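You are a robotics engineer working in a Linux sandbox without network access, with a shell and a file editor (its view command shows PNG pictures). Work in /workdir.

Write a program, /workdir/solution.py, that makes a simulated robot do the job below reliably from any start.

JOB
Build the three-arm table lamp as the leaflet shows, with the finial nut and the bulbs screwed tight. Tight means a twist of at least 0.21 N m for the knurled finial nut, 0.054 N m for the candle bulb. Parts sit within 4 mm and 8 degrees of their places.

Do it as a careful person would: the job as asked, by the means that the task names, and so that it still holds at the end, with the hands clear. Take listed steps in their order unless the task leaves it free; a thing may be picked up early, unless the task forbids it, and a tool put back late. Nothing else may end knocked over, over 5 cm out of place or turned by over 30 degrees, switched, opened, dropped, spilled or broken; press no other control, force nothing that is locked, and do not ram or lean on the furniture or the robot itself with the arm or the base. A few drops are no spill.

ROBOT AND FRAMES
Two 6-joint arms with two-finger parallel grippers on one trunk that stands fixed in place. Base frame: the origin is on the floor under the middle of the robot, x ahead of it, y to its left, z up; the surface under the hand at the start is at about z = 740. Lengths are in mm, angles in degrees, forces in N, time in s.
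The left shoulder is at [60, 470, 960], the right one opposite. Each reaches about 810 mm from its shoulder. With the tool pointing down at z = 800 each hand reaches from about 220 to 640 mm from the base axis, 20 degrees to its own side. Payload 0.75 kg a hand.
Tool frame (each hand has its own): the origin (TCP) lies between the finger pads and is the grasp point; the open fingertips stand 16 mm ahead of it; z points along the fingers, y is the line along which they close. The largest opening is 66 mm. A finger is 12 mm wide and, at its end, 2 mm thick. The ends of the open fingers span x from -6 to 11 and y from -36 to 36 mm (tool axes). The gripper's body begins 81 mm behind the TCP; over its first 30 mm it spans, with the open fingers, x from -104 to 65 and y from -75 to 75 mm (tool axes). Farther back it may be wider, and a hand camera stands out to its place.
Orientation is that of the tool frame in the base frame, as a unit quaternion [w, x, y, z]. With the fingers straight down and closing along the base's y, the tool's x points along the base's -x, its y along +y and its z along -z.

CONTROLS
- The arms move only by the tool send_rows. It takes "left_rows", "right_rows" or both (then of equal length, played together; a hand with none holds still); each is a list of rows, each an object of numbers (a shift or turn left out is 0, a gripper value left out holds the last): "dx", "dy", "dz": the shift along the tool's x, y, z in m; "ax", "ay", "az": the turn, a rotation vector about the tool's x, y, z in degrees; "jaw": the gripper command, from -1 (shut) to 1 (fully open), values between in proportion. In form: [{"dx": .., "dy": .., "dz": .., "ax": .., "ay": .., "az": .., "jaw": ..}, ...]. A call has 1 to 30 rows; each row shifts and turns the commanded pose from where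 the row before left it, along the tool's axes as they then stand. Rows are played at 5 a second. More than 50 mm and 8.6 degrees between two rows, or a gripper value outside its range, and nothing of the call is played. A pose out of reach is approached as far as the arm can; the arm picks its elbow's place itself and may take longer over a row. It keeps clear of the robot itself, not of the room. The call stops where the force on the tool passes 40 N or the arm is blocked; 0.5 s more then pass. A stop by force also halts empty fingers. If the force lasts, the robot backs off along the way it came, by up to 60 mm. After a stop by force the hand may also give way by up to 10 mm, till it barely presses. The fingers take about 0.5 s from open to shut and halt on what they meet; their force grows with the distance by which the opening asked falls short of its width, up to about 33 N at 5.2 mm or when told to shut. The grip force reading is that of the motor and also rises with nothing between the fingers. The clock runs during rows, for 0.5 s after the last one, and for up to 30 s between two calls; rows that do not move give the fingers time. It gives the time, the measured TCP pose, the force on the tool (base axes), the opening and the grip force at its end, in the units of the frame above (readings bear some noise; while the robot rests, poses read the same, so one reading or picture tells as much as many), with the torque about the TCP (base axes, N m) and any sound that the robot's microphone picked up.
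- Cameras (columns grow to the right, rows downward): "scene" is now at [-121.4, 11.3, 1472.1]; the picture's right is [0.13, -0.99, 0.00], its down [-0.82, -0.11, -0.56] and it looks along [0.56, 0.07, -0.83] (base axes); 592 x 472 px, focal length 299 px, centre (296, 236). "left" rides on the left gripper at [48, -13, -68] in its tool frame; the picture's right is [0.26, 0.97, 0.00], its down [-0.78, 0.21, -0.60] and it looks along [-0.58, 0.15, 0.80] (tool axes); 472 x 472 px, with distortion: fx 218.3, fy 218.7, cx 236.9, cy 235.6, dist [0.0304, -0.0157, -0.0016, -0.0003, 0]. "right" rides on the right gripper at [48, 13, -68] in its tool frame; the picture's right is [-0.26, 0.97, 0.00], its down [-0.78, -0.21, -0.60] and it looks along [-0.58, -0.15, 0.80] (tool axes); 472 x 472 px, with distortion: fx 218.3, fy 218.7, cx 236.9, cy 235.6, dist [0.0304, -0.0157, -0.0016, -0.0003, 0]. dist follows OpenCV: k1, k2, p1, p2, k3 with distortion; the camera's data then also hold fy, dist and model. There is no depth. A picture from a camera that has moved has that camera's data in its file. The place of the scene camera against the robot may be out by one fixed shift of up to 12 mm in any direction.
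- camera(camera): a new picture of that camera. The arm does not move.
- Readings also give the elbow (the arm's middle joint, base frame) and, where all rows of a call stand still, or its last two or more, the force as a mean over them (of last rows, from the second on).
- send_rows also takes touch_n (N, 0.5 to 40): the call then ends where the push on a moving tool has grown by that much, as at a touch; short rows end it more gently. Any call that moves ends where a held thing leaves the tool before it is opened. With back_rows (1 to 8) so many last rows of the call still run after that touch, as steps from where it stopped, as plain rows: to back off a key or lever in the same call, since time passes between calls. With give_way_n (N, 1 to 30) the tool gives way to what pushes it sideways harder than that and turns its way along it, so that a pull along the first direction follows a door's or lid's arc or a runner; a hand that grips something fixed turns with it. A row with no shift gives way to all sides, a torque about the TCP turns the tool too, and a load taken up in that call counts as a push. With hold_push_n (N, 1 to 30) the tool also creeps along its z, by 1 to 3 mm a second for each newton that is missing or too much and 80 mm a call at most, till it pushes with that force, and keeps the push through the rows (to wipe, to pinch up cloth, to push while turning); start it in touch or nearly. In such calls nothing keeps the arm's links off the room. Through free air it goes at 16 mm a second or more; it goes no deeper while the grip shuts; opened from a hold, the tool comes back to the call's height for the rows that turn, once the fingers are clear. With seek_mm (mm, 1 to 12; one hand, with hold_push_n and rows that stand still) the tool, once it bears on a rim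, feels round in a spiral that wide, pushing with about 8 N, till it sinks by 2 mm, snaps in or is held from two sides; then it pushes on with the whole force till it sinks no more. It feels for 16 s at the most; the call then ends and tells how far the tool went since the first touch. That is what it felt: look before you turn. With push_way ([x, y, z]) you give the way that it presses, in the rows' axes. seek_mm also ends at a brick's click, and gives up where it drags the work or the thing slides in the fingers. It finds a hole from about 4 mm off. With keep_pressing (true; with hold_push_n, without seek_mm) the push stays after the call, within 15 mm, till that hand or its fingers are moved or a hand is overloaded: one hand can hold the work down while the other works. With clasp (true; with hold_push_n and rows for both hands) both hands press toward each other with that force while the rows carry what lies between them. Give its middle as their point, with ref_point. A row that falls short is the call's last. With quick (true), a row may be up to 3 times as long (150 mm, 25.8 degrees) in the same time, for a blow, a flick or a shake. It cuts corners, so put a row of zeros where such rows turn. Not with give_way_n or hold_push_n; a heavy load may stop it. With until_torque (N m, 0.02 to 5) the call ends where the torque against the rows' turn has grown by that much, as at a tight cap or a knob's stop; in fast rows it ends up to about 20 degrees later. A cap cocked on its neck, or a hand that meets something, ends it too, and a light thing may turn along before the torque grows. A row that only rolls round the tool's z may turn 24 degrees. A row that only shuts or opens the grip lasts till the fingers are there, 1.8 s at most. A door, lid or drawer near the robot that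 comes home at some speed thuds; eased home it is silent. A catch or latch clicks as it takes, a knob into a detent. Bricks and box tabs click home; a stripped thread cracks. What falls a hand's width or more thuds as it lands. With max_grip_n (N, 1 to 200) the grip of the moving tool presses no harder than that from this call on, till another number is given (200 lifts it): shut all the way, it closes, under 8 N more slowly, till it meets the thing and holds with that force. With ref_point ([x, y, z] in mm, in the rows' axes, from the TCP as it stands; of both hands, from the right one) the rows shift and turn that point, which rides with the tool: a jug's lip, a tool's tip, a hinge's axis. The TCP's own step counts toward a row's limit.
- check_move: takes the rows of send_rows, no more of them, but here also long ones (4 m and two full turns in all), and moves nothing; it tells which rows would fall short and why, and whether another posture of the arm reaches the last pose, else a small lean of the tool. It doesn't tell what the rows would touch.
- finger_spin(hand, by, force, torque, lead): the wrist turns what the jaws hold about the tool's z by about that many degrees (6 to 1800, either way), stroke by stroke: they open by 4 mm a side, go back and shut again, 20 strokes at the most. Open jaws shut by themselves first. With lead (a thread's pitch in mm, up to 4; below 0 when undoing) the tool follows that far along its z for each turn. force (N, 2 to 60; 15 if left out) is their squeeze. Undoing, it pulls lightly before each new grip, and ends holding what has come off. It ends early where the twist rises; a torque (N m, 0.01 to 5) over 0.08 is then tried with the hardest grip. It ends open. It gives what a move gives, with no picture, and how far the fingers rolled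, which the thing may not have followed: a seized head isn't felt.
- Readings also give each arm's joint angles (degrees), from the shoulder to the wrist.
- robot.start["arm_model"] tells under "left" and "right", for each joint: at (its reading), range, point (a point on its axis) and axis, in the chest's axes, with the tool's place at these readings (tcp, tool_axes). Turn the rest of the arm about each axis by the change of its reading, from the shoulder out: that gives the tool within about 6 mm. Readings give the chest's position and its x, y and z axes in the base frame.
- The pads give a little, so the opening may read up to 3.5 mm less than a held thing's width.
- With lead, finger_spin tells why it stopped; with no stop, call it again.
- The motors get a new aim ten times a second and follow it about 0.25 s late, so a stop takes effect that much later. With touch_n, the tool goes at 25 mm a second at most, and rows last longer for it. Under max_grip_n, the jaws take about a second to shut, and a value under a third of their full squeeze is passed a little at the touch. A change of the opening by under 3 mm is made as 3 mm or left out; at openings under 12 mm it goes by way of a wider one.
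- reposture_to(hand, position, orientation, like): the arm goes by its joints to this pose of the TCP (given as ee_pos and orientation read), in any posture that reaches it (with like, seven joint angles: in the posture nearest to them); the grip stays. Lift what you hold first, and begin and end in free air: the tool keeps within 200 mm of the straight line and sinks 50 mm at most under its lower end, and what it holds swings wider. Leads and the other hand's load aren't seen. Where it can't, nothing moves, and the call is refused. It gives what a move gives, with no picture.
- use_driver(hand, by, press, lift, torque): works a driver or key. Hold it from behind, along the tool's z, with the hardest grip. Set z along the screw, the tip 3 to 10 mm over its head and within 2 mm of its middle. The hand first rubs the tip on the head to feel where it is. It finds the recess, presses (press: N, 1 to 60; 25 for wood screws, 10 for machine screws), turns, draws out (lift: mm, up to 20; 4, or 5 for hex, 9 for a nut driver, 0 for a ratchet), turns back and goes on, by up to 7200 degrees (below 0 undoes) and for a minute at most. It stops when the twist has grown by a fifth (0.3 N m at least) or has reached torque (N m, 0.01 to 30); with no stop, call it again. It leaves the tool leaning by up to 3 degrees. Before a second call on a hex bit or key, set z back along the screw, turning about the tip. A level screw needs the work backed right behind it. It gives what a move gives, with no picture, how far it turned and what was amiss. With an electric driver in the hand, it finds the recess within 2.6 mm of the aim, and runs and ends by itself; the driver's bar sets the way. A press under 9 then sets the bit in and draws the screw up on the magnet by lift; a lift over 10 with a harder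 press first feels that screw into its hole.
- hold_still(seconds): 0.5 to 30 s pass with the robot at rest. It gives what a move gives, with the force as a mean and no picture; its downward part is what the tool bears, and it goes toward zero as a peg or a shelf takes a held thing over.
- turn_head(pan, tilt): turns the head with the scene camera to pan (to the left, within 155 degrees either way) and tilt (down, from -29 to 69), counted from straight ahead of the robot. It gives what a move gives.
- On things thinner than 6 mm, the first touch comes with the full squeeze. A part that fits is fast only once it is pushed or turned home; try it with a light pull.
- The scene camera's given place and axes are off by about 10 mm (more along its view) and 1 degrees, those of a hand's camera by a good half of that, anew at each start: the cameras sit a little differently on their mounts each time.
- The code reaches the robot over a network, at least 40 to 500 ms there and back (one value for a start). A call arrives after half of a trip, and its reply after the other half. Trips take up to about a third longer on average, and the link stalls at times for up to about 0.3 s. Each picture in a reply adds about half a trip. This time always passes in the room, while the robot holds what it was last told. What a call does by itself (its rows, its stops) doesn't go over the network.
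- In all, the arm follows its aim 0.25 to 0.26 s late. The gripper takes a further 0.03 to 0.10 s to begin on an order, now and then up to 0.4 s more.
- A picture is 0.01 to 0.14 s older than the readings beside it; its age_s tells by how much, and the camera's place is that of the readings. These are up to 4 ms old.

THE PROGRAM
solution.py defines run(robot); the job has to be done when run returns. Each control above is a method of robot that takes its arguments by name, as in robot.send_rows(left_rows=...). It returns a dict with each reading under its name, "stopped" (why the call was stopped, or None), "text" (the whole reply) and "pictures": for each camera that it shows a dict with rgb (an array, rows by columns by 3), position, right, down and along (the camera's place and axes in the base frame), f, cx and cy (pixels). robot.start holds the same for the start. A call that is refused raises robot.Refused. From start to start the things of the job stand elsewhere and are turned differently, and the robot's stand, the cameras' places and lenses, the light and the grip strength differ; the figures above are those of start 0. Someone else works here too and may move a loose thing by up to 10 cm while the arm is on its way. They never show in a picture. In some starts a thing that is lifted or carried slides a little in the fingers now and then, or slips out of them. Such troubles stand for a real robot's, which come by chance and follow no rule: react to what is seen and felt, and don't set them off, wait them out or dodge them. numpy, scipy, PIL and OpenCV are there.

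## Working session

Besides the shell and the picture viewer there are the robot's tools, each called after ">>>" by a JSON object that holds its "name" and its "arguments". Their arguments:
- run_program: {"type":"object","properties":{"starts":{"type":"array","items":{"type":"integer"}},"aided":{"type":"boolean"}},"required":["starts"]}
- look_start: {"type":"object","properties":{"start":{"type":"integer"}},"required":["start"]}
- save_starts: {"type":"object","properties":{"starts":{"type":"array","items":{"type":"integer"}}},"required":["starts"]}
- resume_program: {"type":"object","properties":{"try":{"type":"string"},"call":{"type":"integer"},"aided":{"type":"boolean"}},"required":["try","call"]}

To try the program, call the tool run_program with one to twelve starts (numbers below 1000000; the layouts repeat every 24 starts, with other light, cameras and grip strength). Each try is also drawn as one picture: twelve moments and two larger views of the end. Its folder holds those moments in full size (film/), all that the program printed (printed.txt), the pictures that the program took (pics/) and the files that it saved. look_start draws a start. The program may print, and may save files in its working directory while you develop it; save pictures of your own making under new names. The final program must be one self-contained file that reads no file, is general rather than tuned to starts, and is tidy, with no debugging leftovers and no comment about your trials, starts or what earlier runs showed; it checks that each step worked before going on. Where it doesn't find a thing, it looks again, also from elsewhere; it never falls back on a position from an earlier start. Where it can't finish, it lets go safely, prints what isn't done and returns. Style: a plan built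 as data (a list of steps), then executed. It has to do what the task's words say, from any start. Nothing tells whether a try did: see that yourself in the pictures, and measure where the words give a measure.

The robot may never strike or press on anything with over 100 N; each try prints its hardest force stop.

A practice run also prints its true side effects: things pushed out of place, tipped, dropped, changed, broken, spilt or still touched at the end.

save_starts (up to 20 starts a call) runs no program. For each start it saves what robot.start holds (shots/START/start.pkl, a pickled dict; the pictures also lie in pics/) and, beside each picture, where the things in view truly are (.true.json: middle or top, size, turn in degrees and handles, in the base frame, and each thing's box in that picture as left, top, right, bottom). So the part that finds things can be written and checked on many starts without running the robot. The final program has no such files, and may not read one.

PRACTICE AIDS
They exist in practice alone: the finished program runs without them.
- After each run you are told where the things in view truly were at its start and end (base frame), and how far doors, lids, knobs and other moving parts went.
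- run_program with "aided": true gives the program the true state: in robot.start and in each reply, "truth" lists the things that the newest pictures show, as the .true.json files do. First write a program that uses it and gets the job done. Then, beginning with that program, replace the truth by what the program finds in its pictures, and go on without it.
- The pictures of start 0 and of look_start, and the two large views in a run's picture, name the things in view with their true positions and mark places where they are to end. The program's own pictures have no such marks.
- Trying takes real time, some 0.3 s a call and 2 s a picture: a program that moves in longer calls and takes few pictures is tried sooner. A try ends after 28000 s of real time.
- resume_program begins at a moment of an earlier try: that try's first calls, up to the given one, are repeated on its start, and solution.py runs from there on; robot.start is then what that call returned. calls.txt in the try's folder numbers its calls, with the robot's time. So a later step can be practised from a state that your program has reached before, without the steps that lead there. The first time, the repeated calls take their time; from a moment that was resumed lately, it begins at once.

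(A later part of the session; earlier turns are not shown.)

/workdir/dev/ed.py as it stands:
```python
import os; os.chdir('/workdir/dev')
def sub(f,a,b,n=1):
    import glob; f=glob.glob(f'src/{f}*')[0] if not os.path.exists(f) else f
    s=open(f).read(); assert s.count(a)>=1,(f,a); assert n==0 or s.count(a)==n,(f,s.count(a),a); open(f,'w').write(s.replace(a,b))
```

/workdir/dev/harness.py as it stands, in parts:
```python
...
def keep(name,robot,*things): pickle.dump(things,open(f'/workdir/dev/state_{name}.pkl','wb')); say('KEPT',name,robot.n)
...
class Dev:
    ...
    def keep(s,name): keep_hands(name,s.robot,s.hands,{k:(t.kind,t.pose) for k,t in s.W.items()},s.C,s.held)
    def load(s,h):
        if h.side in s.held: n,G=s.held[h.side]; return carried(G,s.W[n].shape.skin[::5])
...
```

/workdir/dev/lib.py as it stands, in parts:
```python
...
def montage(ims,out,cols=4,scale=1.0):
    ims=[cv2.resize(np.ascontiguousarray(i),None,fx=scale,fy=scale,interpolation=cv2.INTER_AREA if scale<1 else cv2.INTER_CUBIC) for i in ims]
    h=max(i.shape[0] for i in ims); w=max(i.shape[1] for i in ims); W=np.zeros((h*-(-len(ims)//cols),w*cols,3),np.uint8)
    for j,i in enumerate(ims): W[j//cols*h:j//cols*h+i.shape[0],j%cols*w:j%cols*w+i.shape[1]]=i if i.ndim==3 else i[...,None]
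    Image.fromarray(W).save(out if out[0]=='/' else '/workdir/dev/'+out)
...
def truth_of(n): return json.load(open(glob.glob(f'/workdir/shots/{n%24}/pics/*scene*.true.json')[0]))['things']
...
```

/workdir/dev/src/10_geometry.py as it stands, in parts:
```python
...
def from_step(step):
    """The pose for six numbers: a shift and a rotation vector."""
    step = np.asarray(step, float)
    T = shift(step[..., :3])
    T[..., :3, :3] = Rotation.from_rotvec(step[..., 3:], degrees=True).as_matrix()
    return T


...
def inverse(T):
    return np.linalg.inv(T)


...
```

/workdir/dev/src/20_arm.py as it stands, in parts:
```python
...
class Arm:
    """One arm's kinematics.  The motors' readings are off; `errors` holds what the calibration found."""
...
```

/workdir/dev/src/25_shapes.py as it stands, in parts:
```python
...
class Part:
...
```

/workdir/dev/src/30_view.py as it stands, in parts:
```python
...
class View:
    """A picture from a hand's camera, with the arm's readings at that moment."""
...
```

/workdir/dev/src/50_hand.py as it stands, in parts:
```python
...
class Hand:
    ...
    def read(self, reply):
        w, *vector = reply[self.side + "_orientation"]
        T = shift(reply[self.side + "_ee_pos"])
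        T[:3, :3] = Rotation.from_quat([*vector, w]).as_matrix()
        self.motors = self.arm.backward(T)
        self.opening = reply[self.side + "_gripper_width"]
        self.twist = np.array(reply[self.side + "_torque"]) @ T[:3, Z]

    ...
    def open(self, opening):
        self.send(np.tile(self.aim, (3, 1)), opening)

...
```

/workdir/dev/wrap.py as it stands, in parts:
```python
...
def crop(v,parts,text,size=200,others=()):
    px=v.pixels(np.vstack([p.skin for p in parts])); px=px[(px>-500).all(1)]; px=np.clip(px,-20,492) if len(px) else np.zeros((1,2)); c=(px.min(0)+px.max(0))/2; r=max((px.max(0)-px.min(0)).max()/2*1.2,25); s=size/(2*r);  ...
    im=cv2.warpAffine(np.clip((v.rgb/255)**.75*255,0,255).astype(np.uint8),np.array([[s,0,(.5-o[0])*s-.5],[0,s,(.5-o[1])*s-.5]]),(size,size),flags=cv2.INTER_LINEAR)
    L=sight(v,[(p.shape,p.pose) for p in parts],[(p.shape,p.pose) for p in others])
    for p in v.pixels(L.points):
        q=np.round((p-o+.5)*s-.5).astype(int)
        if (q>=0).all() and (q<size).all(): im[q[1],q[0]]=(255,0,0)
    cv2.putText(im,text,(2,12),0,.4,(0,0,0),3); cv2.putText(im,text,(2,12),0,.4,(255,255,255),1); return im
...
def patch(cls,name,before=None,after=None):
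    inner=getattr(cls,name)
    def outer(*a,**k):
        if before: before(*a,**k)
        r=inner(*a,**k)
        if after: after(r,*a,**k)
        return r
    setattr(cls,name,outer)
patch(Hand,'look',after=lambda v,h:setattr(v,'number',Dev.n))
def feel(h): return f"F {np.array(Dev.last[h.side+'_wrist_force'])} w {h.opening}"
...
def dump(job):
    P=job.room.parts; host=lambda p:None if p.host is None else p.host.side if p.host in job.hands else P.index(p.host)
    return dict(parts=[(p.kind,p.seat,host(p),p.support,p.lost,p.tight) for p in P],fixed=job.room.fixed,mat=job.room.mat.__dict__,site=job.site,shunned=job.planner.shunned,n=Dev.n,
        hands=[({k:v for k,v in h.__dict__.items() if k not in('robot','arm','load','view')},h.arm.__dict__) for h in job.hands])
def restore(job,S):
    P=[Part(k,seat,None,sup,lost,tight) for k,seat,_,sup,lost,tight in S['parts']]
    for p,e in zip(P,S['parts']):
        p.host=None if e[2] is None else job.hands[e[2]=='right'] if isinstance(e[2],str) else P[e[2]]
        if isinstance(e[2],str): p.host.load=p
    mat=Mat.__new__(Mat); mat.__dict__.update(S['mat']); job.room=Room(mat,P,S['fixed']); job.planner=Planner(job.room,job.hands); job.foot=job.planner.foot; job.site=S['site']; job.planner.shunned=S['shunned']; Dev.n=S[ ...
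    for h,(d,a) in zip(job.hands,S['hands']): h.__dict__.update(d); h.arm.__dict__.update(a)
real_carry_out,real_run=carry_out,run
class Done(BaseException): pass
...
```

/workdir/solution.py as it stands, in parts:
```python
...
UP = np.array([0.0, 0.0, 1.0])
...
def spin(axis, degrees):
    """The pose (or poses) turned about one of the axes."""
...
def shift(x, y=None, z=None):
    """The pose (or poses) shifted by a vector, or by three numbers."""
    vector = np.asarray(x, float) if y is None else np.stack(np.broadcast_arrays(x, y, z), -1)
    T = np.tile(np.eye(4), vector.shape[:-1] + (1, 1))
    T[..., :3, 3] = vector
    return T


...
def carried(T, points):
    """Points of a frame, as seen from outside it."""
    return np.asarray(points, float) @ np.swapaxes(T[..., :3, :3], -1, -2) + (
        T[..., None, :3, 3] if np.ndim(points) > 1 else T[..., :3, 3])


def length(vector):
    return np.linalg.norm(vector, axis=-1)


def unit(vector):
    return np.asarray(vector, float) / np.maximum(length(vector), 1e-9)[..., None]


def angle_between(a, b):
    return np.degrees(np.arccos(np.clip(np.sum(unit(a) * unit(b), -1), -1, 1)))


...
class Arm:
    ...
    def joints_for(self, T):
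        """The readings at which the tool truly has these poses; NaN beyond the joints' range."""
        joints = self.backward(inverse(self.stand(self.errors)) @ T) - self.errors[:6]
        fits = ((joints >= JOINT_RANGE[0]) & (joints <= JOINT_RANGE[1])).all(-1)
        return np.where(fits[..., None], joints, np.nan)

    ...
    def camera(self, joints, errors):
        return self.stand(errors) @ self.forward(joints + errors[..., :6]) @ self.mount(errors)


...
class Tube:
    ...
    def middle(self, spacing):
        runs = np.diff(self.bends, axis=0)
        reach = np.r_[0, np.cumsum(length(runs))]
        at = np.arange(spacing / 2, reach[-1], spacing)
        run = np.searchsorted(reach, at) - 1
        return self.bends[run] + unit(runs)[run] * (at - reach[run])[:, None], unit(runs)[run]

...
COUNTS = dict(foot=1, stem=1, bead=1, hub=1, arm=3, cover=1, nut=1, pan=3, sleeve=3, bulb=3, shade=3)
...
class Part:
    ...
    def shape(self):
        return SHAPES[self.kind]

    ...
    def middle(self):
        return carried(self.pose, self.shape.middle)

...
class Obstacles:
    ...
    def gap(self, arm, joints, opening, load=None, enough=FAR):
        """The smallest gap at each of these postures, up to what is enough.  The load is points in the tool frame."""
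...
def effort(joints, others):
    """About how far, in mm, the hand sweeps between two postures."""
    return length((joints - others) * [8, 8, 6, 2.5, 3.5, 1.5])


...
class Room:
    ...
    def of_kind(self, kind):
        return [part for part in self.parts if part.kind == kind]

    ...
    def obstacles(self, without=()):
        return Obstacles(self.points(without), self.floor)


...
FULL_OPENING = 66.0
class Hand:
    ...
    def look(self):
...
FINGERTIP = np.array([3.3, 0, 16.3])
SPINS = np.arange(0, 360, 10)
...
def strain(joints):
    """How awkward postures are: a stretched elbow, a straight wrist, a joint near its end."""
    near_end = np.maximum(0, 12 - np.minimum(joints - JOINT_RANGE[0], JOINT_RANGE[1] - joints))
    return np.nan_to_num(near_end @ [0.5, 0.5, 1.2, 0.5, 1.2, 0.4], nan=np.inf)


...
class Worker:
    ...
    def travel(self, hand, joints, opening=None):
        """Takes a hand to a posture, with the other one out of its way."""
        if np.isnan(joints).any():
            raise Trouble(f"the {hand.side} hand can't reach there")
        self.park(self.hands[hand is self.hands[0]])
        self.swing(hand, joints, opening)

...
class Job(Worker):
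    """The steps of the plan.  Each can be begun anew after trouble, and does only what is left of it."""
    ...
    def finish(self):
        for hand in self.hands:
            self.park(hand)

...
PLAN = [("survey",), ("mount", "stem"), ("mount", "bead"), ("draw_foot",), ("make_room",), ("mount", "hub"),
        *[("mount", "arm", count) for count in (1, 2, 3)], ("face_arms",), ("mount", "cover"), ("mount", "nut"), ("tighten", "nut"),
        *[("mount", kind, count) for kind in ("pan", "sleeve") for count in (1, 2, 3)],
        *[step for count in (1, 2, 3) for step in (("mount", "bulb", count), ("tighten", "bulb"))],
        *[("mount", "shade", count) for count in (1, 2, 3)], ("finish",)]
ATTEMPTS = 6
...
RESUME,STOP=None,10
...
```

View /workdir/runs/040_start0/crops_2.jpg

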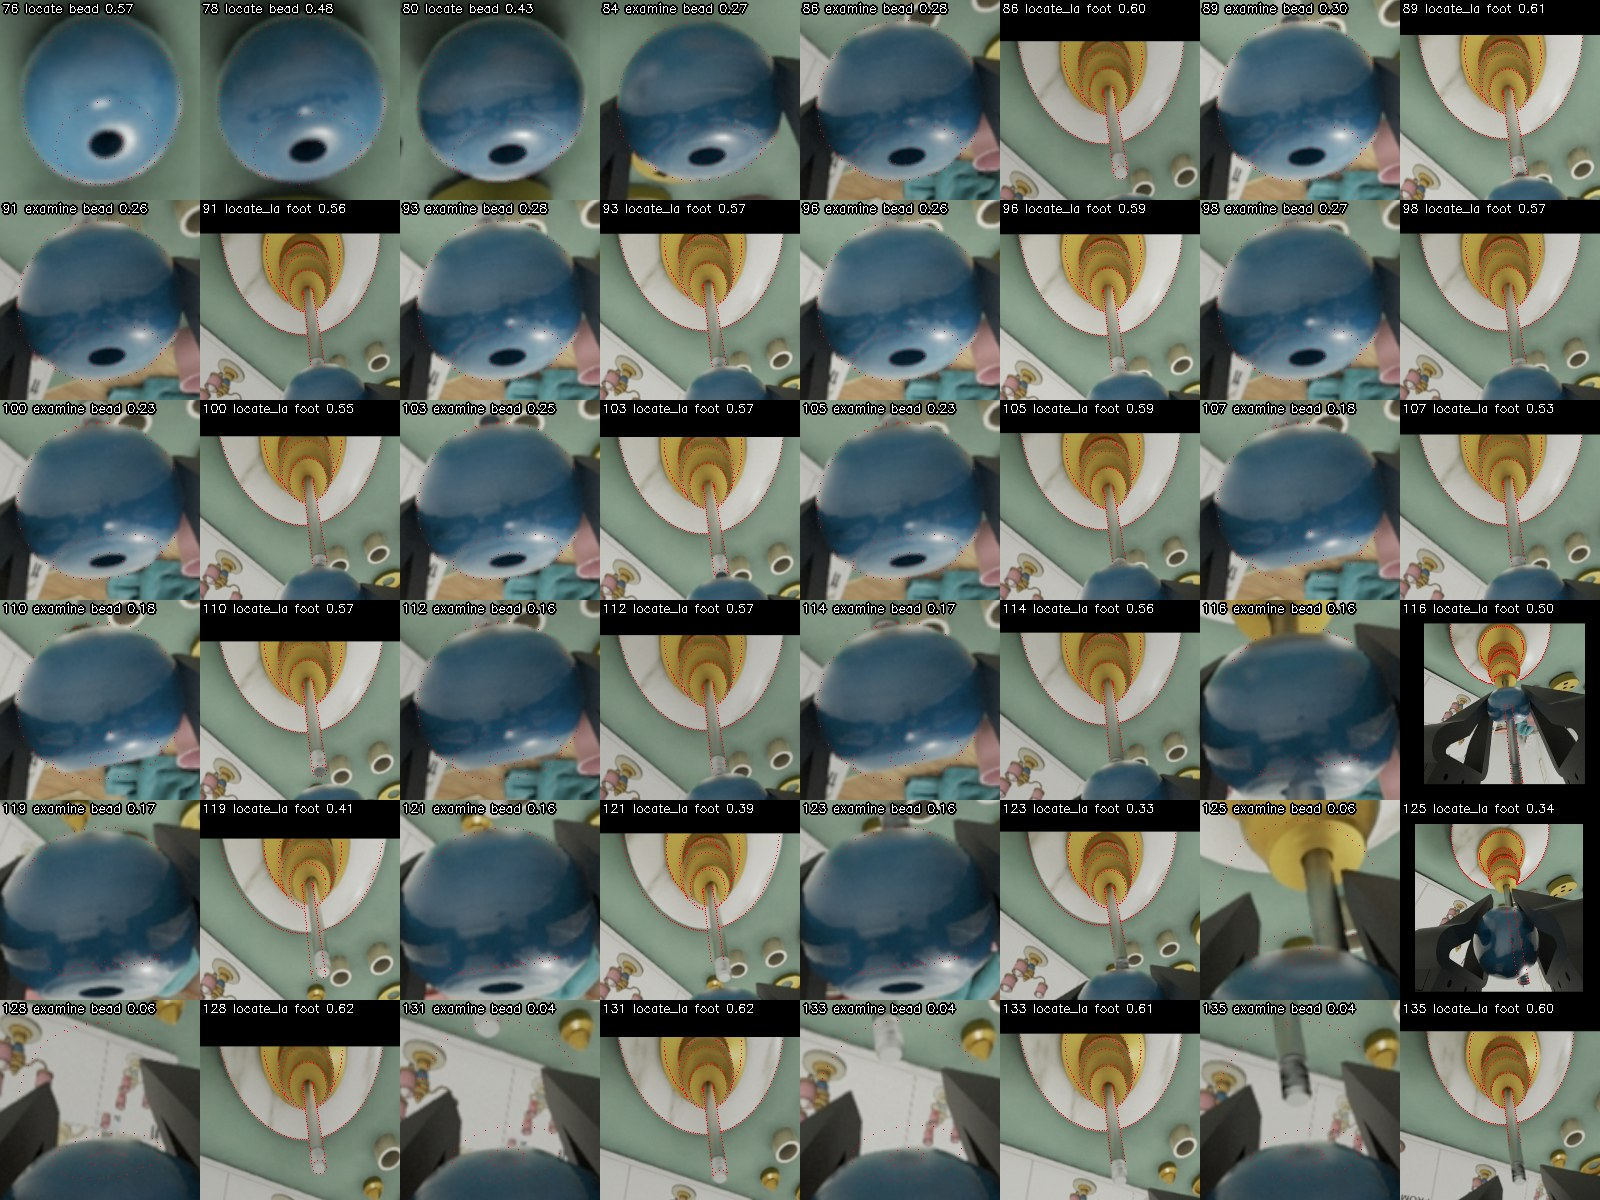

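```bash
cd /workdir/dev; export OPENBLAS_NUM_THREADS=1; cat >> lib.py <<'EOF'
def run_arms(run,k=None):
    f=sorted(glob.glob(f'/workdir/runs/{run}/state_*.pkl'))[0] if k is None else f'/workdir/runs/{run}/state_{k}.pkl'
    S=pickle.load(open(f,'rb')); arms={}
    for d,a in S['hands']:
        arms[a['side']]=Arm(a['side']); arms[a['side']].__dict__.update(a)
    return arms
_views={}
def view_of(run,arms,rec):
    n,side,joints,opening,focal,centre,dist=rec
    if (run,n) not in _views:
        f=glob.glob(f'/workdir/runs/{run}/pics/{n:03d}_{side}.*[gG]'); assert f,(run,n)
        v=View(arms[side],dict(rgb=np.array(Image.open(f[0]).convert('RGB')),f=focal[0],fy=focal[1],cx=centre[0]+.5,cy=centre[1]+.5,dist=dist),joints,opening); v.number=n; _views[run,n]=v
    return _views[run,n]
def records(run,k):
    arms=run_arms(run); R=pickle.load(open(f'/workdir/runs/{run}/fits_{k}.pkl','rb'))
    for r in R:
        try: r['V']=[view_of(run,arms,v) for v in r['views']]
        except AssertionError: r['V']=None
        m=r['axes']@from_step(r['step'])@inverse(r['axes']); r['n']=r['views'][-1][0]
        r['before']=[Part(k,p) for k,p in r['parts']]; r['after']=[Part(k,m@p) for k,p in r['parts']]; r['O']=[Part(k,p) for k,p in r['others']]
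    return R
EOF
ls ../runs/040_start0/pics | head -5; ls ../runs/040_start0/pics | wc -l; ls ../runs/040_start0; grep -n "seek\|hold_push\|touch_n" harness.py old/* src_old/* | head; python3 -c "
exec(open('lib.py').read())
for n in (0,3,5):
  print([(t['name'],t.get('size')) for t in truth_of(n)][:16])
R=records('040_start0',2); print(R[4]['truth'][:3])
"
```

```text
000_left.json
000_left.png
000_right.json
000_right.png
000_scene.json
708
calls.txt
crops_1.jpg
crops_2.jpg
film
film.png
fits_0.pkl
fits_1.pkl
fits_2.pkl
fits_3.pkl
log.txt
pics
printed.txt
solution.py
state_1.pkl
state_2.pkl
state_3.pkl
[('lamp foot', [132.0, 132.0, 160.0]), ('brass stem', [41.0, 41.0, 36.0]), ('china bead', [41.0, 41.0, 30.0]), ('lamp hub', [56.0, 56.0, 26.0]), ('hub cover', [47.0, 47.0, 14.0]), ('lamp arm', [103.0, 31.0, 79.0]), ('drip pan', [58.0, 58.0, 12.0]), ('candle sleeve', [29.0, 29.0, 28.0]), ('tulip shade', [57.0, 54.0, 68.0]), ('lamp arm', [103.0, 31.0, 79.0]), ('drip pan', [58.0, 58.0, 12.0]), ('candle sleeve', [29.0, 29.0, 28.0]), ('tulip shade', [57.0, 54.0, 68.0]), ('lamp arm', [103.0, 31.0, 79.0]), ('drip pan', [58.0, 58.0, 12.0]), ('candle sleeve', [29.0, 29.0, 28.0])]
[('lamp foot', [132.0, 132.0, 160.0]), ('brass stem', [41.0, 41.0, 36.0]), ('china bead', [41.0, 41.0, 30.0]), ('lamp hub', [56.0, 56.0, 26.0]), ('hub cover', [47.0, 47.0, 14.0]), ('lamp arm', [103.0, 31.0, 79.0]), ('drip pan', [58.0, 58.0, 12.0]), ('candle sleeve', [29.0, 29.0, 28.0]), ('tulip shade', [57.0, 54.0, 68.0]), ('lamp arm', [103.0, 31.0, 79.0]), ('drip pan', [58.0, 58.0, 12.0]), ('candle sleeve', [29.0, 29.0, 28.0]), ('tulip shade', [57.0, 54.0, 68.0]), ('lamp arm', [103.0, 31.0, 79.0]), ('drip pan', [58.0, 58.0, 12.0]), ('candle sleeve', [29.0, 29.0, 28.0])]
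[('lamp foot', [132.0, 132.0, 160.0]), ('brass stem', [41.0, 41.0, 36.0]), ('china bead', [41.0, 41.0, 30.0]), ('lamp hub', [56.0, 56.0, 26.0]), ('hub cover', [47.0, 47.0, 14.0]), ('lamp arm', [103.0, 31.0, 79.0]), ('drip pan', [58.0, 58.0, 12.0]), ('candle sleeve', [29.0, 29.0, 28.0]), ('tulip shade', [57.0, 54.0, 68.0]), ('lamp arm', [103.0, 31.0, 79.0]), ('drip pan', [58.0, 58.0, 12.0]), ('candle sleeve', [29.0, 29.0, 28.0]), ('tulip shade', [57.0, 54.0, 68.0]), ('lamp arm', [103.0, 31.0, 79.0]), ('drip pan', [58.0, 58.0, 12.0]), ('candle sleeve', [29.0, 29.0, 28.0])]
[{'name': 'lamp foot', 'centre': [513.0, -50.0, 829.0], 'size': [132.0, 132.0, 160.0], 'yaw': -90.0, 'tilt': 0, 'foot_top_z': [749.0, 909.0]}, {'name': 'brass stem', 'centre': [513.0, -50.0, 803.0], 'size': [41.0, 41.0, 36.0], 'yaw': -170.0, 'tilt': 0, 'foot_top_z': [785.0, 821.0]}, {'name': 'china bead', 'centre': [514.0, -49.0, 953.0], 'size': [41.0, 41.0, 30.0], 'yaw': -130.0, 'tilt': 1, 'foot_top_z': [938.0, 969.0]}]
```

```bash
cd /workdir/runs; grep -n "STEP 2" -A42 040_start3/log.txt | cut -c1-190
```

```text
74:  83    200 STEP 2 mount bead cpu 29
75-  83    200  plan bead loose [398.6  45.2 764.6] -> [537.5 -41.5 820.6] right lean 30 camera down cost 4 [55.5 55.5]
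76-  84    203    swing right 1 [367.5  31.5 830.2] [ 65  42  76 -31  44  60] miss [-0.9 -0.4  1.2]
77-  85    203    locate bead [-0.6  0.7 -0.6  0.0  0.0 -0.0] sup 0.57 n 97 true [396.0  43.0 764.0] tilt 0 relerr [-1.5 -0.6  0.4] 0.0s
78-  86    206    glide right [383.2  38.9 798.5] miss [-0.6 -0.6  0.4] 0.2 F [-3.0 -6.4  2.0] w 55.7
79-  87    206    locate bead [-0.3 -0.3  0.1  0.0  0.0 -0.0] sup 0.49 n 189 true [396.0  43.0 764.0] tilt 0 relerr [-1.8 -0.8  0.5] 0.0s
80-  88    208    glide right [392.6  43.4 781.8] miss [0.1 0.1 1.0] 0.1 F [-4.3 -7.4  2.1] w 55.7
81-  89    208    locate bead [-0.3 -0.2  0.1 -0.0  0.1 -0.0] sup 0.43 n 280 true [396.0  43.0 764.0] tilt 0 relerr [-2.1 -1.0  0.6] 0.0s
82-  90    211    glide right [396.8  46.2 772.1] miss [ 0.1  1.0 -0.1] 0.1 F [-2.3 -4.9  2.4] w 55.7
83-  91    212    shut right F [-1.8 -4.5  1.3] w 39.7 33.1
84-  92    216    glide right [396.9  45.5 810.5] miss [-0.6 -1.1 -6.5] 0.6 F [ 0.6  0.2 -4.8] w 39.7
85-  93    216    examine bead [-0.8  0.9 -0.0  0.1  0.2 -0.0] sup 0.28 n 88 true [396.0  43.0 803.0] tilt 0 relerr [-2.8 -0.8  0.6] 0.3s
86-  93    216  plan bead held [396.7  45.7 803.3] -> [537.5 -41.5 820.6] right lean 30 camera down cost 1 [ 0.0 55.5]
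87-  94    220    swing right 3 [536.1 -42.3 966.2] [ 48  47  40 -21  71  43] miss [-1.3 -0.8  3.1]
88-  95    220    examine bead [ 0.0  0.0  0.0  0.1  0.8 -0.1] sup 0.24 n 82 true [535.0 -45.0 958.0] tilt 1 relerr [-1.6 -0.3  0.9] 0.3s
89-  95    220    locate_lamp foot [-0.4  0.1 -0.7 -0.1 -0.0  0.0] sup 0.70 n 244 true [534.0 -45.0 829.0] tilt 0 err [ 3.1  3.5 -1.0] 0.0s
90-  96    223    glide right [537.6 -40.8 959.0] miss [0.5 0.6 0.7] 0.4 F [2.2 2.3 2.7] w 39.7
91-  97    225    glide right [537.4 -41.9 944.1] miss [ 0.4 -0.6  0.7] 0.2 F [7.8 7.4 0.4] w 39.7
92-  98    225    examine bead [ 0.9  0.3 -1.2 -0.0 18.1  0.0] sup 0.27 n 74 true [536.0 -46.0 936.0] tilt 0 relerr [-2.8  0.2  2.8] 0.3s
93-  98    225    locate_lamp foot [ 0.0  0.1 -0.5 -0.2 -0.1  0.0] sup 0.67 n 499 true [534.0 -45.0 829.0] tilt 0 err [ 3.3  3.5 -1.6] 0.0s
94-  99    229    glide right [536.5 -39.9 934.1] miss [0.4 1.8 1.0] 0.4 F [ 6.3  8.6 -1.1] w 39.7
95- 100    229    examine bead [-0.3  0.1  0.1 -0.0  1.3  0.1] sup 0.26 n 74 true [536.0 -43.0 927.0] tilt 18 relerr [-2.7  0.2  1.9] 0.2s
96- 100    229    locate_lamp foot [ 0.1 -0.1  0.2 -0.1 -0.0  0.0] sup 0.67 n 291 true [534.0 -45.0 829.0] tilt 0 err [ 3.3  3.5 -1.4] 0.0s
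97- 101    233    glide right [539.1 -39.2 931.7] miss [ 3.2  2.7 12.7] 1.8 F [ 4.2  5.0 10.0] w 39.7
98- 102    233    examine bead [-1.0  0.2  6.5 -0.6  2.4  0.7] sup 0.38 n 72 true [541.0 -42.0 925.0] tilt 3 relerr [ 2.3  1.3 -1.6] 0.2s
99- 102    233    locate_lamp foot [-0.3  0.1  0.2 -0.2 -0.1  0.0] sup 0.63 n 275 true [534.0 -45.0 829.0] tilt 0 err [ 3.1  3.5 -1.2] 0.0s
100- 103    238    glide right [537.2 -41.6 954.0] miss [ 0.2 -0.3 -0.3] 0.3 F [ -8.4 -10.1  -2.7] w 39.5
101- 104    242    glide right [530.5 -41.7 944.6] miss [ 0.9  0.9 -0.6] 0.4 F [ 6.2  9.1 -2.1] w 39.7
102- 105    242    examine bead [-1.2 -0.3 -0.4  0.3 -0.4 -0.3] sup 0.25 n 74 true [532.0 -46.0 938.0] tilt 4 relerr [ 3.1  1.1 -0.3] 0.2s
103- 105    242    locate_lamp foot [ 0.0 -0.1  0.4 -0.1 -0.0  0.0] sup 0.62 n 282 true [534.0 -45.0 829.0] tilt 0 err [ 3.0  3.5 -0.8] 0.0s
104- 106    244    glide right [529.0 -42.3 939.2] miss [-0.2  0.2  3.6] 0.3 F [1.1 2.2 1.2] w 39.7
105- 107    244    examine bead [-2.2 -0.2  4.7 -0.1  0.4  0.3] sup 0.34 n 69 true [531.0 -45.0 932.0] tilt 4 relerr [ 8.3  0.7 -1.9] 0.2s
106- 107    244    locate_lamp foot [-0.1 -0.1  1.1 -0.1  0.2  0.0] sup 0.61 n 285 true [534.0 -45.0 829.0] tilt 0 err [2.6 3.6 0.3] 0.0s
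107- 108    248    glide right [526.2 -43.5 930.3] miss [ 2.2 -0.6  6.5] 0.7 F [0.1 1.4 6.1] w 39.7
108- 109    248    examine bead [ 0.3  0.1 -0.4 -0.0  0.0 -0.0] sup 0.27 n 71 true [527.0 -46.0 924.0] tilt 5 relerr [ 9.0  0.6 -3.4] 0.2s
109- 109    248    locate_lamp foot [-0.1 -0.2 -0.5 -0.0  0.0  0.0] sup 0.65 n 274 true [534.0 -45.0 829.0] tilt 0 err [ 2.7  3.5 -0.2] 0.0s
110- 110    251    glide right [528.3 -42.7 951.0] miss [-1.3 -0.1 -5.3] 0.6 F [ 0.7 -0.2 -5.5] w 39.7
111- 111    253    glide right [527.5 -43.7 947.6] miss [ 1.4 -0.6  1.5] 0.4 F [ 5.9  8.5 -2.4] w 39.7
112- 112    253    examine bead [-0.1  0.2  0.2 -0.1 -0.0 -0.1] sup 0.31 n 72 true [529.0 -47.0 942.0] tilt 4 relerr [ 8.4  1.5 -3.2] 0.2s
113- 112    253    locate_lamp foot [ 0.3  0.2  0.7 -0.1  0.3  0.0] sup 0.61 n 289 true [534.0 -45.0 829.0] tilt 0 err [2.7 3.6 0.4] 0.0s
114- 113    256    glide right [527.0 -43.5 942.6] miss [ 0.8 -0.4  4.7] 0.8 F [0.9 0.1 1.9] w 39.7
115- 114    256    examine bead [ 0.1  0.1 -0.2 -0.0  0.1 -0.1] sup 0.30 n 71 true [528.0 -47.0 936.0] tilt 5 relerr [ 8.6  1.9 -3.4] 0.2s
116- 114    256    locate_lamp foot [-0.3 -0.1  0.1 -0.1  0.2  0.0] sup 0.61 n 284 true [534.0 -45.0 829.0] tilt 0 err [2.5 3.5 0.5] 0.0s
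```

```bash
cd /workdir/dev; mkdir -p exp; cat > build.py <<'EOF'
"""build.py final | dev [stop] | resume RUN STEP [stop] | exp RUN STEP FILE"""
import sys,glob,pickle
code=''.join(open(f).read() for f in sorted(glob.glob('/workdir/dev/src/*.py'))); a=sys.argv[1:]
if a[0]=='dev': code+=f"\nRESUME,STOP=None,{a[1] if a[1:] else 99}\n"+open('/workdir/dev/wrap.py').read()
if a[0] in ('resume','exp'):
    f=f'/workdir/runs/{a[1]}/state_{a[2]}.pkl'; code+=f"\nRESUME,STOP=({f!r},{a[2]}),{a[3] if a[3:] and a[0]=='resume' else 99}\n"+open('/workdir/dev/wrap.py').read(); print('resume',a[1],'call',pickle.load(open(f,'rb'))['n'])
    if a[0]=='exp': code+=open(a[3]).read()+"\nJob.experiment=experiment; PLAN[RESUME[1]:]=[('experiment',)]; ATTEMPTS=1; Job.give_up=lambda s:None\n"
compile(code,'solution.py','exec'); open('/workdir/solution.py','w').write(code)
EOF
cat > exp/shapes.py <<'EOF'
def closeups(job,hand,part,point,count,backs=(18,35)):
    leans=np.arange(-67.5,68,7.5)[:,None]
    poses=np.vstack([(shift(point)@spin(Z,SPINS[::2])@spin(Y,leans+180)@shift(0.45*d,0,-d)@shift(-FINGERTIP)).reshape(-1,4,4) for d in backs])
    joints=hand.arm.joints_for(poses); joints=joints[strain(joints)<5]
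    if not len(joints): return joints
    joints=joints[job.room.obstacles().gap(hand.arm,joints,FULL_OPENING)>9]
    if not len(joints): return joints
    eyes=hand.arm.camera(joints,hand.arm.errors)[:,:3,3]; ways=unit(eyes-point); chosen=[]
    worth=40+angle_between(ways,UP)*.5-0.3*length(eyes-point)+30; base=0.25*angle_between(ways,UP)-0.3*length(eyes-point)
    far=np.full(len(joints),60.)
    for _ in range(min(count,len(joints))):
        chosen.append(np.argmax(far+base)); far=np.minimum(far,angle_between(ways,ways[chosen[-1]]))
    J=list(joints[chosen]); out=[]; here=hand.joints
    while J: i=int(np.argmin([effort(j,here) for j in J])); here=J.pop(i); out.append(here)
    return np.array(out)
def tour(job):
    T=[]
    for kind in COUNTS:
        opts=[]
        for part in job.room.of_kind(kind):
            for hand in job.hands:
                point=carried(part.pose,dict(foot=(0,0,150),arm=(82,0,25)).get(kind,part.shape.middle))
                J=closeups(job,hand,part,point,9,(18,35) if kind not in('shade','bulb') else (35,50))
                if len(J): opts.append((len(J)+np.max(angle_between(hand.arm.camera(J,hand.arm.errors)[:,:3,3]-point,UP))/20+np.std(J[:,5])/30,hand,part,J))
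        T.append(max(opts,key=lambda o:o[0])[1:])
        if kind in('arm','foot'):
            hand,part,_=T[-1]; T.append((hand,part,closeups(job,hand,part,carried(part.pose,dict(foot=(0,0,30),arm=(10,0,0))[kind]),6,(25,60,90) if kind=='foot' else (18,35))))
    return sorted(T,key=lambda t:(t[0].side,t[1].middle[1]))
def experiment(job):
    rec=[]
    for hand,part,J in tour(job):
        for joints in J:
            try: job.travel(hand,joints,FULL_OPENING)
            except Trouble: continue
            v=hand.look(); rec.append((part.kind,job.room.parts.index(part),(v.number,v.arm.side,v.joints,v.opening,v.focal,v.centre,v.distortion),hand.motors,hand.way))
            pickle.dump(rec,open('tour.pkl','wb'))
    job.finish()
EOF
export OPENBLAS_NUM_THREADS=1; python3 - <<'EOF'
exec(open('lib.py').read()); exec(open('exp/shapes.py').read())
S=pickle.load(open('/workdir/runs/040_start0/state_1.pkl','rb'))
src=open('wrap.py').read(); exec(src[src.index('def restore'):src.index('real_carry_out,')])
class Dev: pass
class R: start={f'{s}_{k}':v for s in('left','right') for k,v in dict(orientation=[0,0,1,0],ee_pos=[300,0,1000],gripper_width=66,torque=[0,0,0]).items()}
job=Job(R); restore(job,S)
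for hand,part,J in tour(job):
    e=hand.arm.camera(J,hand.arm.errors)[:,:3,3]-part.middle
    print(part.kind,hand.side,np.sort(90-angle_between(e,UP)).round().astype(int),length(e).round().astype(int))
EOF
python3 build.py exp 040_start0 1 exp/shapes.py; sed -n 46,50p ../runs/040_start0/calls.txt
```

```text
foot left [30 30 30 30 30 45 50 65 65] [144 166 122 122 150 123 123 123 166]
foot left [-8 -8 -8 -1 -1 57] [103 103 109  68 109 150]
cover left [11 18 25 25 33 55 55 55 70] [106 106 106 106 106 106 106 106 125]
bead left [ 3 18 33 33 33 55 55 55 62] [106 106 106 106 106 106 106 106 106]
hub left [ 3 26 26 33 33 41 48 56 56] [125 125 125 125 125 125 125 125 125]
nut left [18 25 25 26 40 40 41 41 78] [125 125 106 106 106 106 106 125 106]
pan left [11 18 26 41 41 48 55 55 55] [106 125 106 125 106 125 125 125 125]
shade left [ 3 11 11 26 26 33 33 63 63] [125 141 141 125 125 125 125 125 125]
bulb right [ 4 19 34 34 41 42 49 71 71] [135 135 135 135 135 135 135 135 151]
arm right [ 4  6 10 12 27 31 43 53 80] [124 133 155 149 150 133  90  94 121]
arm right [-5  9 13 23 30 81] [142 150 106  80 116 112]
stem right [ 4 26 26 34 34 41 41 56 78] [116 116 116 116 116 116 135 116 135]
sleeve right [26 34 41 56 56 56 63 63 78] [116 135 116 116 116 116 116 116 116]
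resume 040_start0 call 48
46 112.8 s camera
47 116.5 s send_rows
48 117.1 s camera
49 148.6 s send_rows
50 153.9 s send_rows
```

>>> {"name": "resume_program", "arguments": {"try": "040_start0", "call": 48, "aided": true}}

```text
start 0: the program ran to its end; ended at 821 s after 242 calls; force stops 1, the hardest at 40 N; side effects: none; picture: runs/041_start0/film.png
truly, at the start (base frame, mm): lamp foot middle [513.0, -50.0, 829.0], turned -90.0 degrees; brass stem middle [365.0, -169.0, 767.0], turned 66.0 degrees; china bead middle [400.0, 21.0, 764.0], turned -114.0 degrees; lamp hub middle [423.0, 100.0, 762.0], turned -90.0 degrees; hub cover middle [373.0, -42.0, 756.0], turned -90.0 degrees; lamp arm middle [383.0, -262.0, 800.0], turned -90.0 degrees; drip pan middle [329.0, 180.0, 755.0], turned 77.0 degrees; candle sleeve middle [541.0, 77.0, 763.0], turned 12.0 degrees; tulip shade middle [408.0, 246.0, 783.0], turned 79.0 degrees; lamp arm middle [478.0, -262.0, 800.0], turned -90.0 degrees; drip pan middle [488.0, 188.0, 755.0], turned -90.0 degrees; candle sleeve middle [488.0, 91.0, 763.0], turned 56.0 degrees; tulip shade middle [380.0, 382.0, 774.0], turned -44.0 degrees; lamp arm middle [573.0, -262.0, 800.0], turned -90.0 degrees; drip pan middle [583.0, 188.0, 755.0], turned -90.0 degrees; candle sleeve middle [543.0, -159.0, 763.0], turned -45.0 degrees
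truly, at the end (base frame, mm): lamp foot middle [623.0, 0.0, 829.0], turned -75.0 degrees; brass stem middle [514.0, -154.0, 767.0], turned 84.0 degrees; china bead middle [496.0, 39.0, 764.0], turned -99.0 degrees; lamp hub middle [497.0, 122.0, 762.0], turned -75.0 degrees; hub cover middle [486.0, -29.0, 756.0], turned -75.0 degrees; lamp arm middle [553.0, -239.0, 801.0], turned -75.0 degrees; drip pan middle [385.0, 174.0, 755.0], turned 92.0 degrees; candle sleeve middle [567.0, 177.0, 763.0], turned 27.0 degrees; tulip shade middle [444.0, 258.0, 783.0], turned 95.0 degrees; lamp arm middle [647.0, -213.0, 800.0], turned -74.0 degrees; drip pan middle [537.0, 223.0, 755.0], turned -75.0 degrees; candle sleeve middle [562.0, 130.0, 763.0], turned 71.0 degrees; tulip shade middle [380.0, 382.0, 774.0], turned -44.0 degrees; lamp arm middle [739.0, -188.0, 800.0], turned -74.0 degrees; drip pan middle [628.0, 248.0, 755.0], turned -75.0 degrees; candle sleeve middle [681.0, -97.0, 763.0], turned -30.0 degrees
The lamp is built.
```

```bash
cd /workdir/runs/041_start0; grep -n -B3 -A3 "STOPPED\|TROUBLE" log.txt | cut -c1-220; awk '/swing/{ n=split($0,a,"miss"); gsub(/[\[\]]/,"",a[2]); split(a[2],m," "); if (m[1]^2+m[2]^2+m[3]^2>64) print }' log.txt
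```

```text
106- 272    768    swing right 1 [ 517.8 -146.1  784.0] [ 36  39  91 -16  28  35] miss [-17.4  11.8  -5.6]
107- 274    773    swing right 3 [ 533.0 -150.3  799.3] [ 43  46  78 -43  53  96] miss [ 16.4 -13.7   3.8]
108- 276    777    swing right 3 [ 551.5 -151.9  817.9] [32 51 56 -1 70 38] miss [ 5.6 -1.3 22.2]
109: 278    782 STOPPED stopped in row 11 (right hand): the force on the tool passed its limit at 40 N (the readings are from after the stop); the commanded pose is now the measured one
110: 278    782 TROUBLE the right hand was stopped: stopped in row 11 (right hand): the force on the tool passed its limit at 40 N (the readings are from after the stop); the commanded pose is now the measured one
111- 279    787    swing right 3 [ 554.8 -161.9  774.3] [ 27  63  40  12  83 -91] miss [ -5.0  -3.3 -21.4]
112- 281    791    swing right 3 [ 558.5 -168.7  791.7] [ 21  53  59  29  68 -86] miss [ 0.2 -0.7 -0.5]
113- 283    797    swing right 3 [ 549.4 -142.0  809.2] [  34   48   64   -7   59 -138] miss [-1.6  8.7 12.5]
 135    366    swing left 3 [434.1  76.5 814.9] [ 52  60  40 -10  92 149] miss [ 0.5 -4.2  7.8]
 201    553    swing right 1 [ 500.5 -323.1  819.5] [ 13  30  94  13  57 110] miss [-2.0  9.4  0.9]
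 272    768    swing right 1 [ 517.8 -146.1  784.0] [ 36  39  91 -16  28  35] miss [-17.4  11.8  -5.6]
 274    773    swing right 3 [ 533.0 -150.3  799.3] [ 43  46  78 -43  53  96] miss [ 16.4 -13.7   3.8]
 276    777    swing right 3 [ 551.5 -151.9  817.9] [32 51 56 -1 70 38] miss [ 5.6 -1.3 22.2]
 279    787    swing right 3 [ 554.8 -161.9  774.3] [ 27  63  40  12  83 -91] miss [ -5.0  -3.3 -21.4]
 283    797    swing right 3 [ 549.4 -142.0  809.2] [  34   48   64   -7   59 -138] miss [-1.6  8.7 12.5]
 286    809    swing right 3 [ 557.1 -147.9  801.1] [33 63 35 -3 87 98] miss [ 6.6 -5.2  5.4]
 290    820    swing right 1 [ 315.9 -473.8 1077.3] [ -1 -22 110   0  93   0] miss [-3.6 -3.2 -8.7]
```

View /workdir/runs/041_start0/film.png

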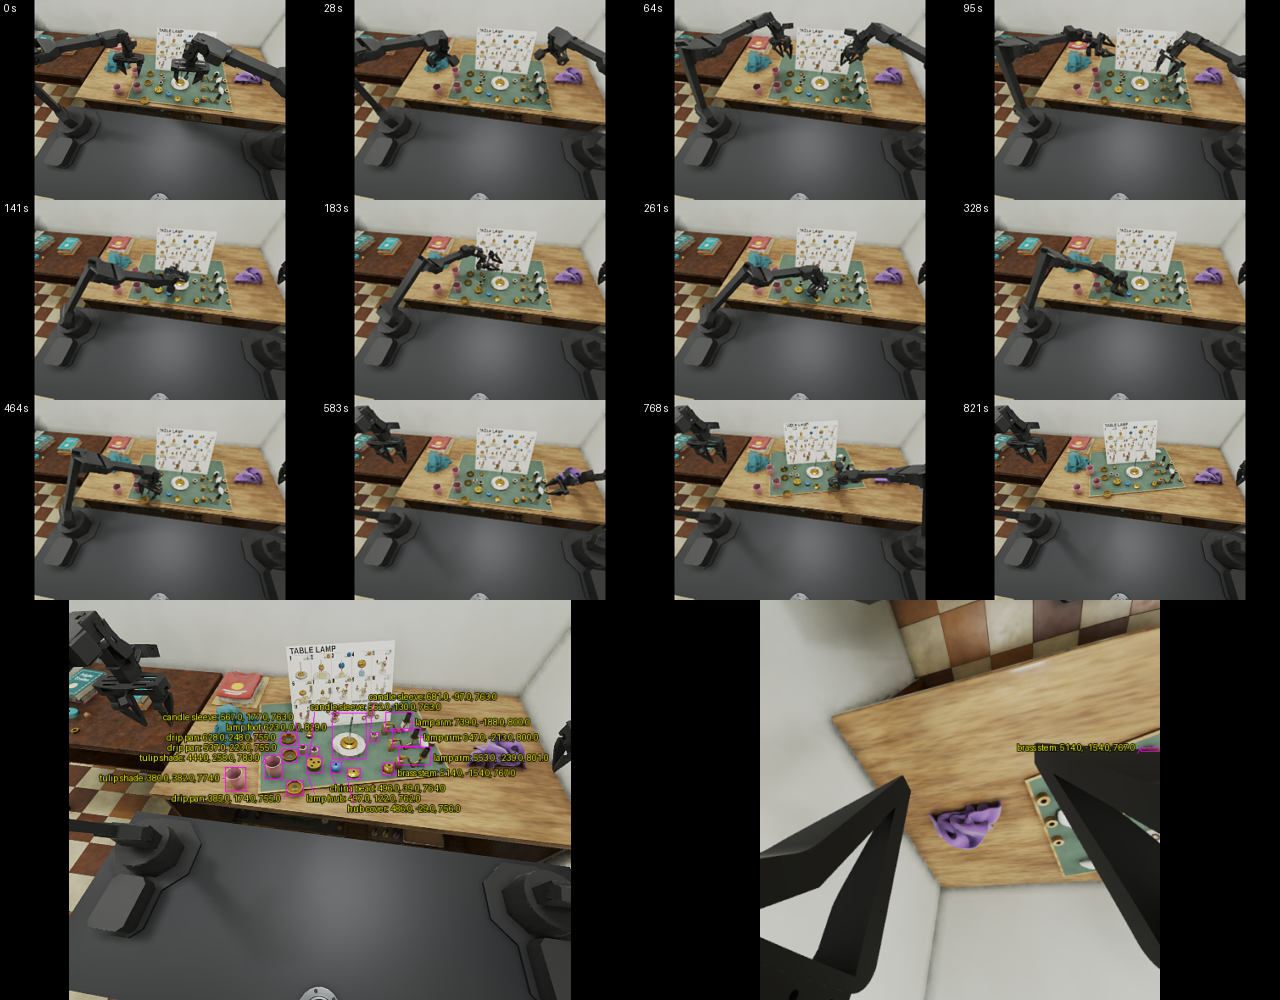

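```bash
cd /workdir/dev; export OPENBLAS_NUM_THREADS=1; python3 - <<'EOF'
exec(open('lib.py').read())
run='041_start0'; arms=run_arms(run); T=pickle.load(open(f'/workdir/runs/{run}/tour.pkl','rb')); S=pickle.load(open(f'/workdir/runs/{run}/state_1.pkl','rb'))
print(sorted(os.listdir(f'/workdir/runs/{run}/pics'))[:8], len(T), T[0][2][0])
EOF
sed -n 1,4p ../runs/041_start0/calls.txt;  sed -n 84,106p ../runs/041_start0/log.txt | cut -c1-120
```

```text
['066_right.json', '066_right.png', '071_left.json', '071_left.png', '075_left.json', '075_left.png', '079_left.json', '079_left.png'] 110 51
1 6.8 s send_rows
2 7.4 s camera
3 14.7 s send_rows
4 15.2 s camera
 224    617    swing right 1 [ 397.9 -304.6  851.0] [ 15  14 116  24  55 -94] miss [-2.1  1.8 -0.5]
 226    624    swing right 3 [ 379.8 -316.4  833.4] [  -2   19  146  114   58 -162] miss [-1.7  4.4  0.8]
 228    629    swing right 3 [ 414.2 -321.0  828.4] [  -4   43   97   56   95 -146] miss [-0.2  1.1  0.1]
 230    634    swing right 3 [ 425.8 -296.1  844.3] [  17   42   76   16  101 -162] miss [ 3.5 -3.0  0.5]
 233    648    swing right 3 [ 406.0 -260.9  839.3] [ 42  47  74 -25 107 150] miss [3.1 2.5 2.7]
 235    653    swing right 3 [ 372.4 -271.0  829.1] [ 59  34 119 -66  79 153] miss [0.4 0.5 0.8]
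 237    658    swing right 3 [ 362.4 -290.0  833.1] [  51   17  150 -116   56  168] miss [-3.1  3.0  0.5]
 239    664    swing right 1 [ 400.8 -209.9  825.1] [ 41  37  84  -9  82 149] miss [ 1.7 -6.7 -0.8]
 241    670    swing right 3 [ 378.8 -188.7  806.8] [ 60  53  81 -48  99 143] miss [-0.5  2.8  2.1]
 243    677    swing right 3 [ 395.5 -223.3  828.9] [ 36  26  99  -2  65 -38] miss [-0.5 -2.5 -1.7]
 245    683    swing right 3 [ 400.5 -248.3  812.4] [   7   31  116   71   64 -139] miss [-0.7  2.0 -0.7]
 247    689    swing right 3 [ 420.4 -221.7  820.1] [  25   50   65   21  103 -155] miss [-0.3 -1.2 -0.1]
 250    701    swing right 3 [ 366.7 -224.9  815.4] [  47   18  144 -137   41  168] miss [-1.0  6.0  2.4]
 253    710    swing right 3 [ 382.5 -162.8  800.9] [ 42  35  89   1  68 167] miss [ 1.0 -6.6 -0.3]
 255    715    swing right 3 [ 367.5 -145.9  795.9] [ 55  40  87 -24  74 132] miss [ 1.2 -0.2  0.8]
 257    720    swing right 3 [ 353.2 -142.5  781.0] [ 67  49  90 -52  83 142] miss [0.9 1.0 0.2]
 259    724    swing right 3 [ 360.4 -159.3  796.0] [ 53  28 108 -29  48 100] miss [ 0.0 -1.1 -1.6]
 261    729    swing right 3 [ 378.5 -164.9  804.9] [35 34 92 19 67 51] miss [-2.4  0.7  2.8]
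 263    737    swing right 3 [ 385.1 -178.7  795.8] [  29   31  103   34   54 -108] miss [-0.6  0.7 -1.9]
 265    743    swing right 3 [ 412.4 -151.0  805.3] [  36   56   53   13  104 -162] miss [ 1.3  0.7 -0.7]
 268    757    swing right 3 [ 382.1 -139.4  792.3] [ 50  58  54 -12 105 155] miss [1.0 0.5 0.2]
 270    764    swing right 3 [ 331.8 -181.1  799.6] [ 54  18 134 -93  24 129] miss [-6.5 -2.9 -1.3]
 272    768    swing right 1 [ 517.8 -146.1  784.0] [ 36  39  91 -16  28  35] miss [-17.4  11.8  -5.6]
```

```bash
cd /workdir/runs/041_start0; ls pics | grep png | tr '\n' ' '; ls pics | wc -l; sed -n 48,56p calls.txt; head -c 600 pics/071_left.json; du -sh ../040_start0 .; df -h /workdir | tail -1
```

```text
066_right.png 071_left.png 075_left.png 079_left.png 081_left.png 084_left.png 086_left.png 088_left.png 091_left.png 095_left.png 098_left.png 101_left.png 103_left.png 106_left.png 109_left.png 112_left.png 114_left.png 116_left.png 119_left.png 121_left.png 124_left.png 126_left.png 128_left.png 132_left.png 135_left.png 138_left.png 140_left.png 142_left.png 144_left.png 147_left.png 150_left.png 153_left.png 155_left.png 158_left.png 160_left.png 162_left.png 164_left.png 167_left.png 170_left.png 172_left.png 175_left.png 177_left.png 179_left.png 181_left.png 183_left.png 186_left.png 188_left.png 190_left.png 192_left.png 194_left.png 197_left.png 199_left.png 202_left.png 205_left.png 207_left.png 209_left.png 211_left.png 215_left.png 217_left.png 219_left.png 221_left.png 223_left.png 226_left.png 228_left.png 230_left.png 232_left.png 234_left.png 237_left.png 240_left.png 242_left.png 246_right.png 248_right.png 251_right.png 253_right.png 255_right.png 258_right.png 260_right.png 262_right.png 264_right.png 266_right.png 268_right.png 271_right.png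 273_right.png 275_right.png 277_right.png 280_right.png 283_right.png 285_right.png 287_right.png 289_right.png 291_right.png 293_right.png 296_right.png 299_right.png 302_right.png 304_right.png 306_right.png 308_right.png 311_right.png 313_right.png 315_right.png 318_right.png 320_right.png 323_right.png 325_right.png 327_right.png 330_right.png 332_right.png 334_right.png 338_right.png 340_right.png 222
48 117.1 s camera
49 126.0 s send_rows
50 133.1 s send_rows
51 133.6 s camera
52 141.1 s send_rows
53 142.4 s send_rows
54 143.0 s camera
55 150.3 s send_rows
56 151.6 s send_rows
{"position": [416.6, 4.3, 932.4], "right": [0.5341, 0.8357, -0.1283], "down": [0.1877, 0.0307, 0.9817], "along": [0.8243, -0.5483, -0.1404], "f": 218.3, "cx": 236.9, "cy": 235.6, "fy": 218.7, "dist": [0.0304, -0.0157, -0.0016, -0.0003, 0], "model": "radial", "age_s": 0.051}104M	../040_start0
33M	.
/dev/vda        252G  3.3G   78G   5% /
```

```bash
cd /workdir/dev; export OPENBLAS_NUM_THREADS=1; python3 - <<'EOF'
exec(open('ed.py').read())
sub('wrap.py',"patch(Hand,'look',after=lambda v,h:setattr(v,'number',Dev.n))","def keep(v,h):\n    v.number=Dev.n; os.makedirs('views',exist_ok=True); pickle.dump((cv2.imencode('.png',v.rgb,[cv2.IMWRITE_PNG_COMPRESSION,1])[1],(v.number,v.arm.side,v.joints,v.opening,v.focal,v.centre,v.distortion),Dev.truth),open(f'views/{Dev.n}.pkl','wb'))\npatch(Hand,'look',after=keep)")
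sub('lib.py',"""        f=glob.glob(f'/workdir/runs/{run}/pics/{n:03d}_{side}.*[gG]'); assert f,(run,n)
        v=View(arms[side],dict(rgb=np.array(Image.open(f[0]).convert('RGB')),""","""        f=glob.glob(f'/workdir/runs/{run}/views/{n}.pkl') or glob.glob(f'/workdir/runs/{run}/pics/{n:03d}_{side}.*[gG]'); assert f,(run,n)
        v=View(arms[side],dict(rgb=cv2.imdecode(pickle.load(open(f[0],'rb'))[0],1) if f[0].endswith('pkl') else np.array(Image.open(f[0]).convert('RGB')),""")
EOF
python3 - <<'EOF'
exec(open('lib.py').read())
run='041_start0'; d=f'/workdir/runs/{run}'; T=pickle.load(open(f'{d}/tour.pkl','rb')); F=sorted(glob.glob(f'{d}/pics/*.png'))[1:]; os.makedirs(f'{d}/views',exist_ok=True)
for t,f in zip(T,F): pickle.dump((cv2.imencode('.png',np.array(Image.open(f).convert('RGB')))[1],t[2],[]),open(f'{d}/views/{t[2][0]}.pkl','wb'))
arms=run_arms(run); S=pickle.load(open(f'{d}/state_1.pkl','rb')); ims=[]
for kind,i,rec,*_ in T:
    v=view_of(run,arms,rec); ims.append(crop(v,[Part(kind,S['parts'][i][1])],128,1.3,text=f'{rec[0]}'))
montage(ims,'a.png',12)
EOF
```

```text
(no output)
```

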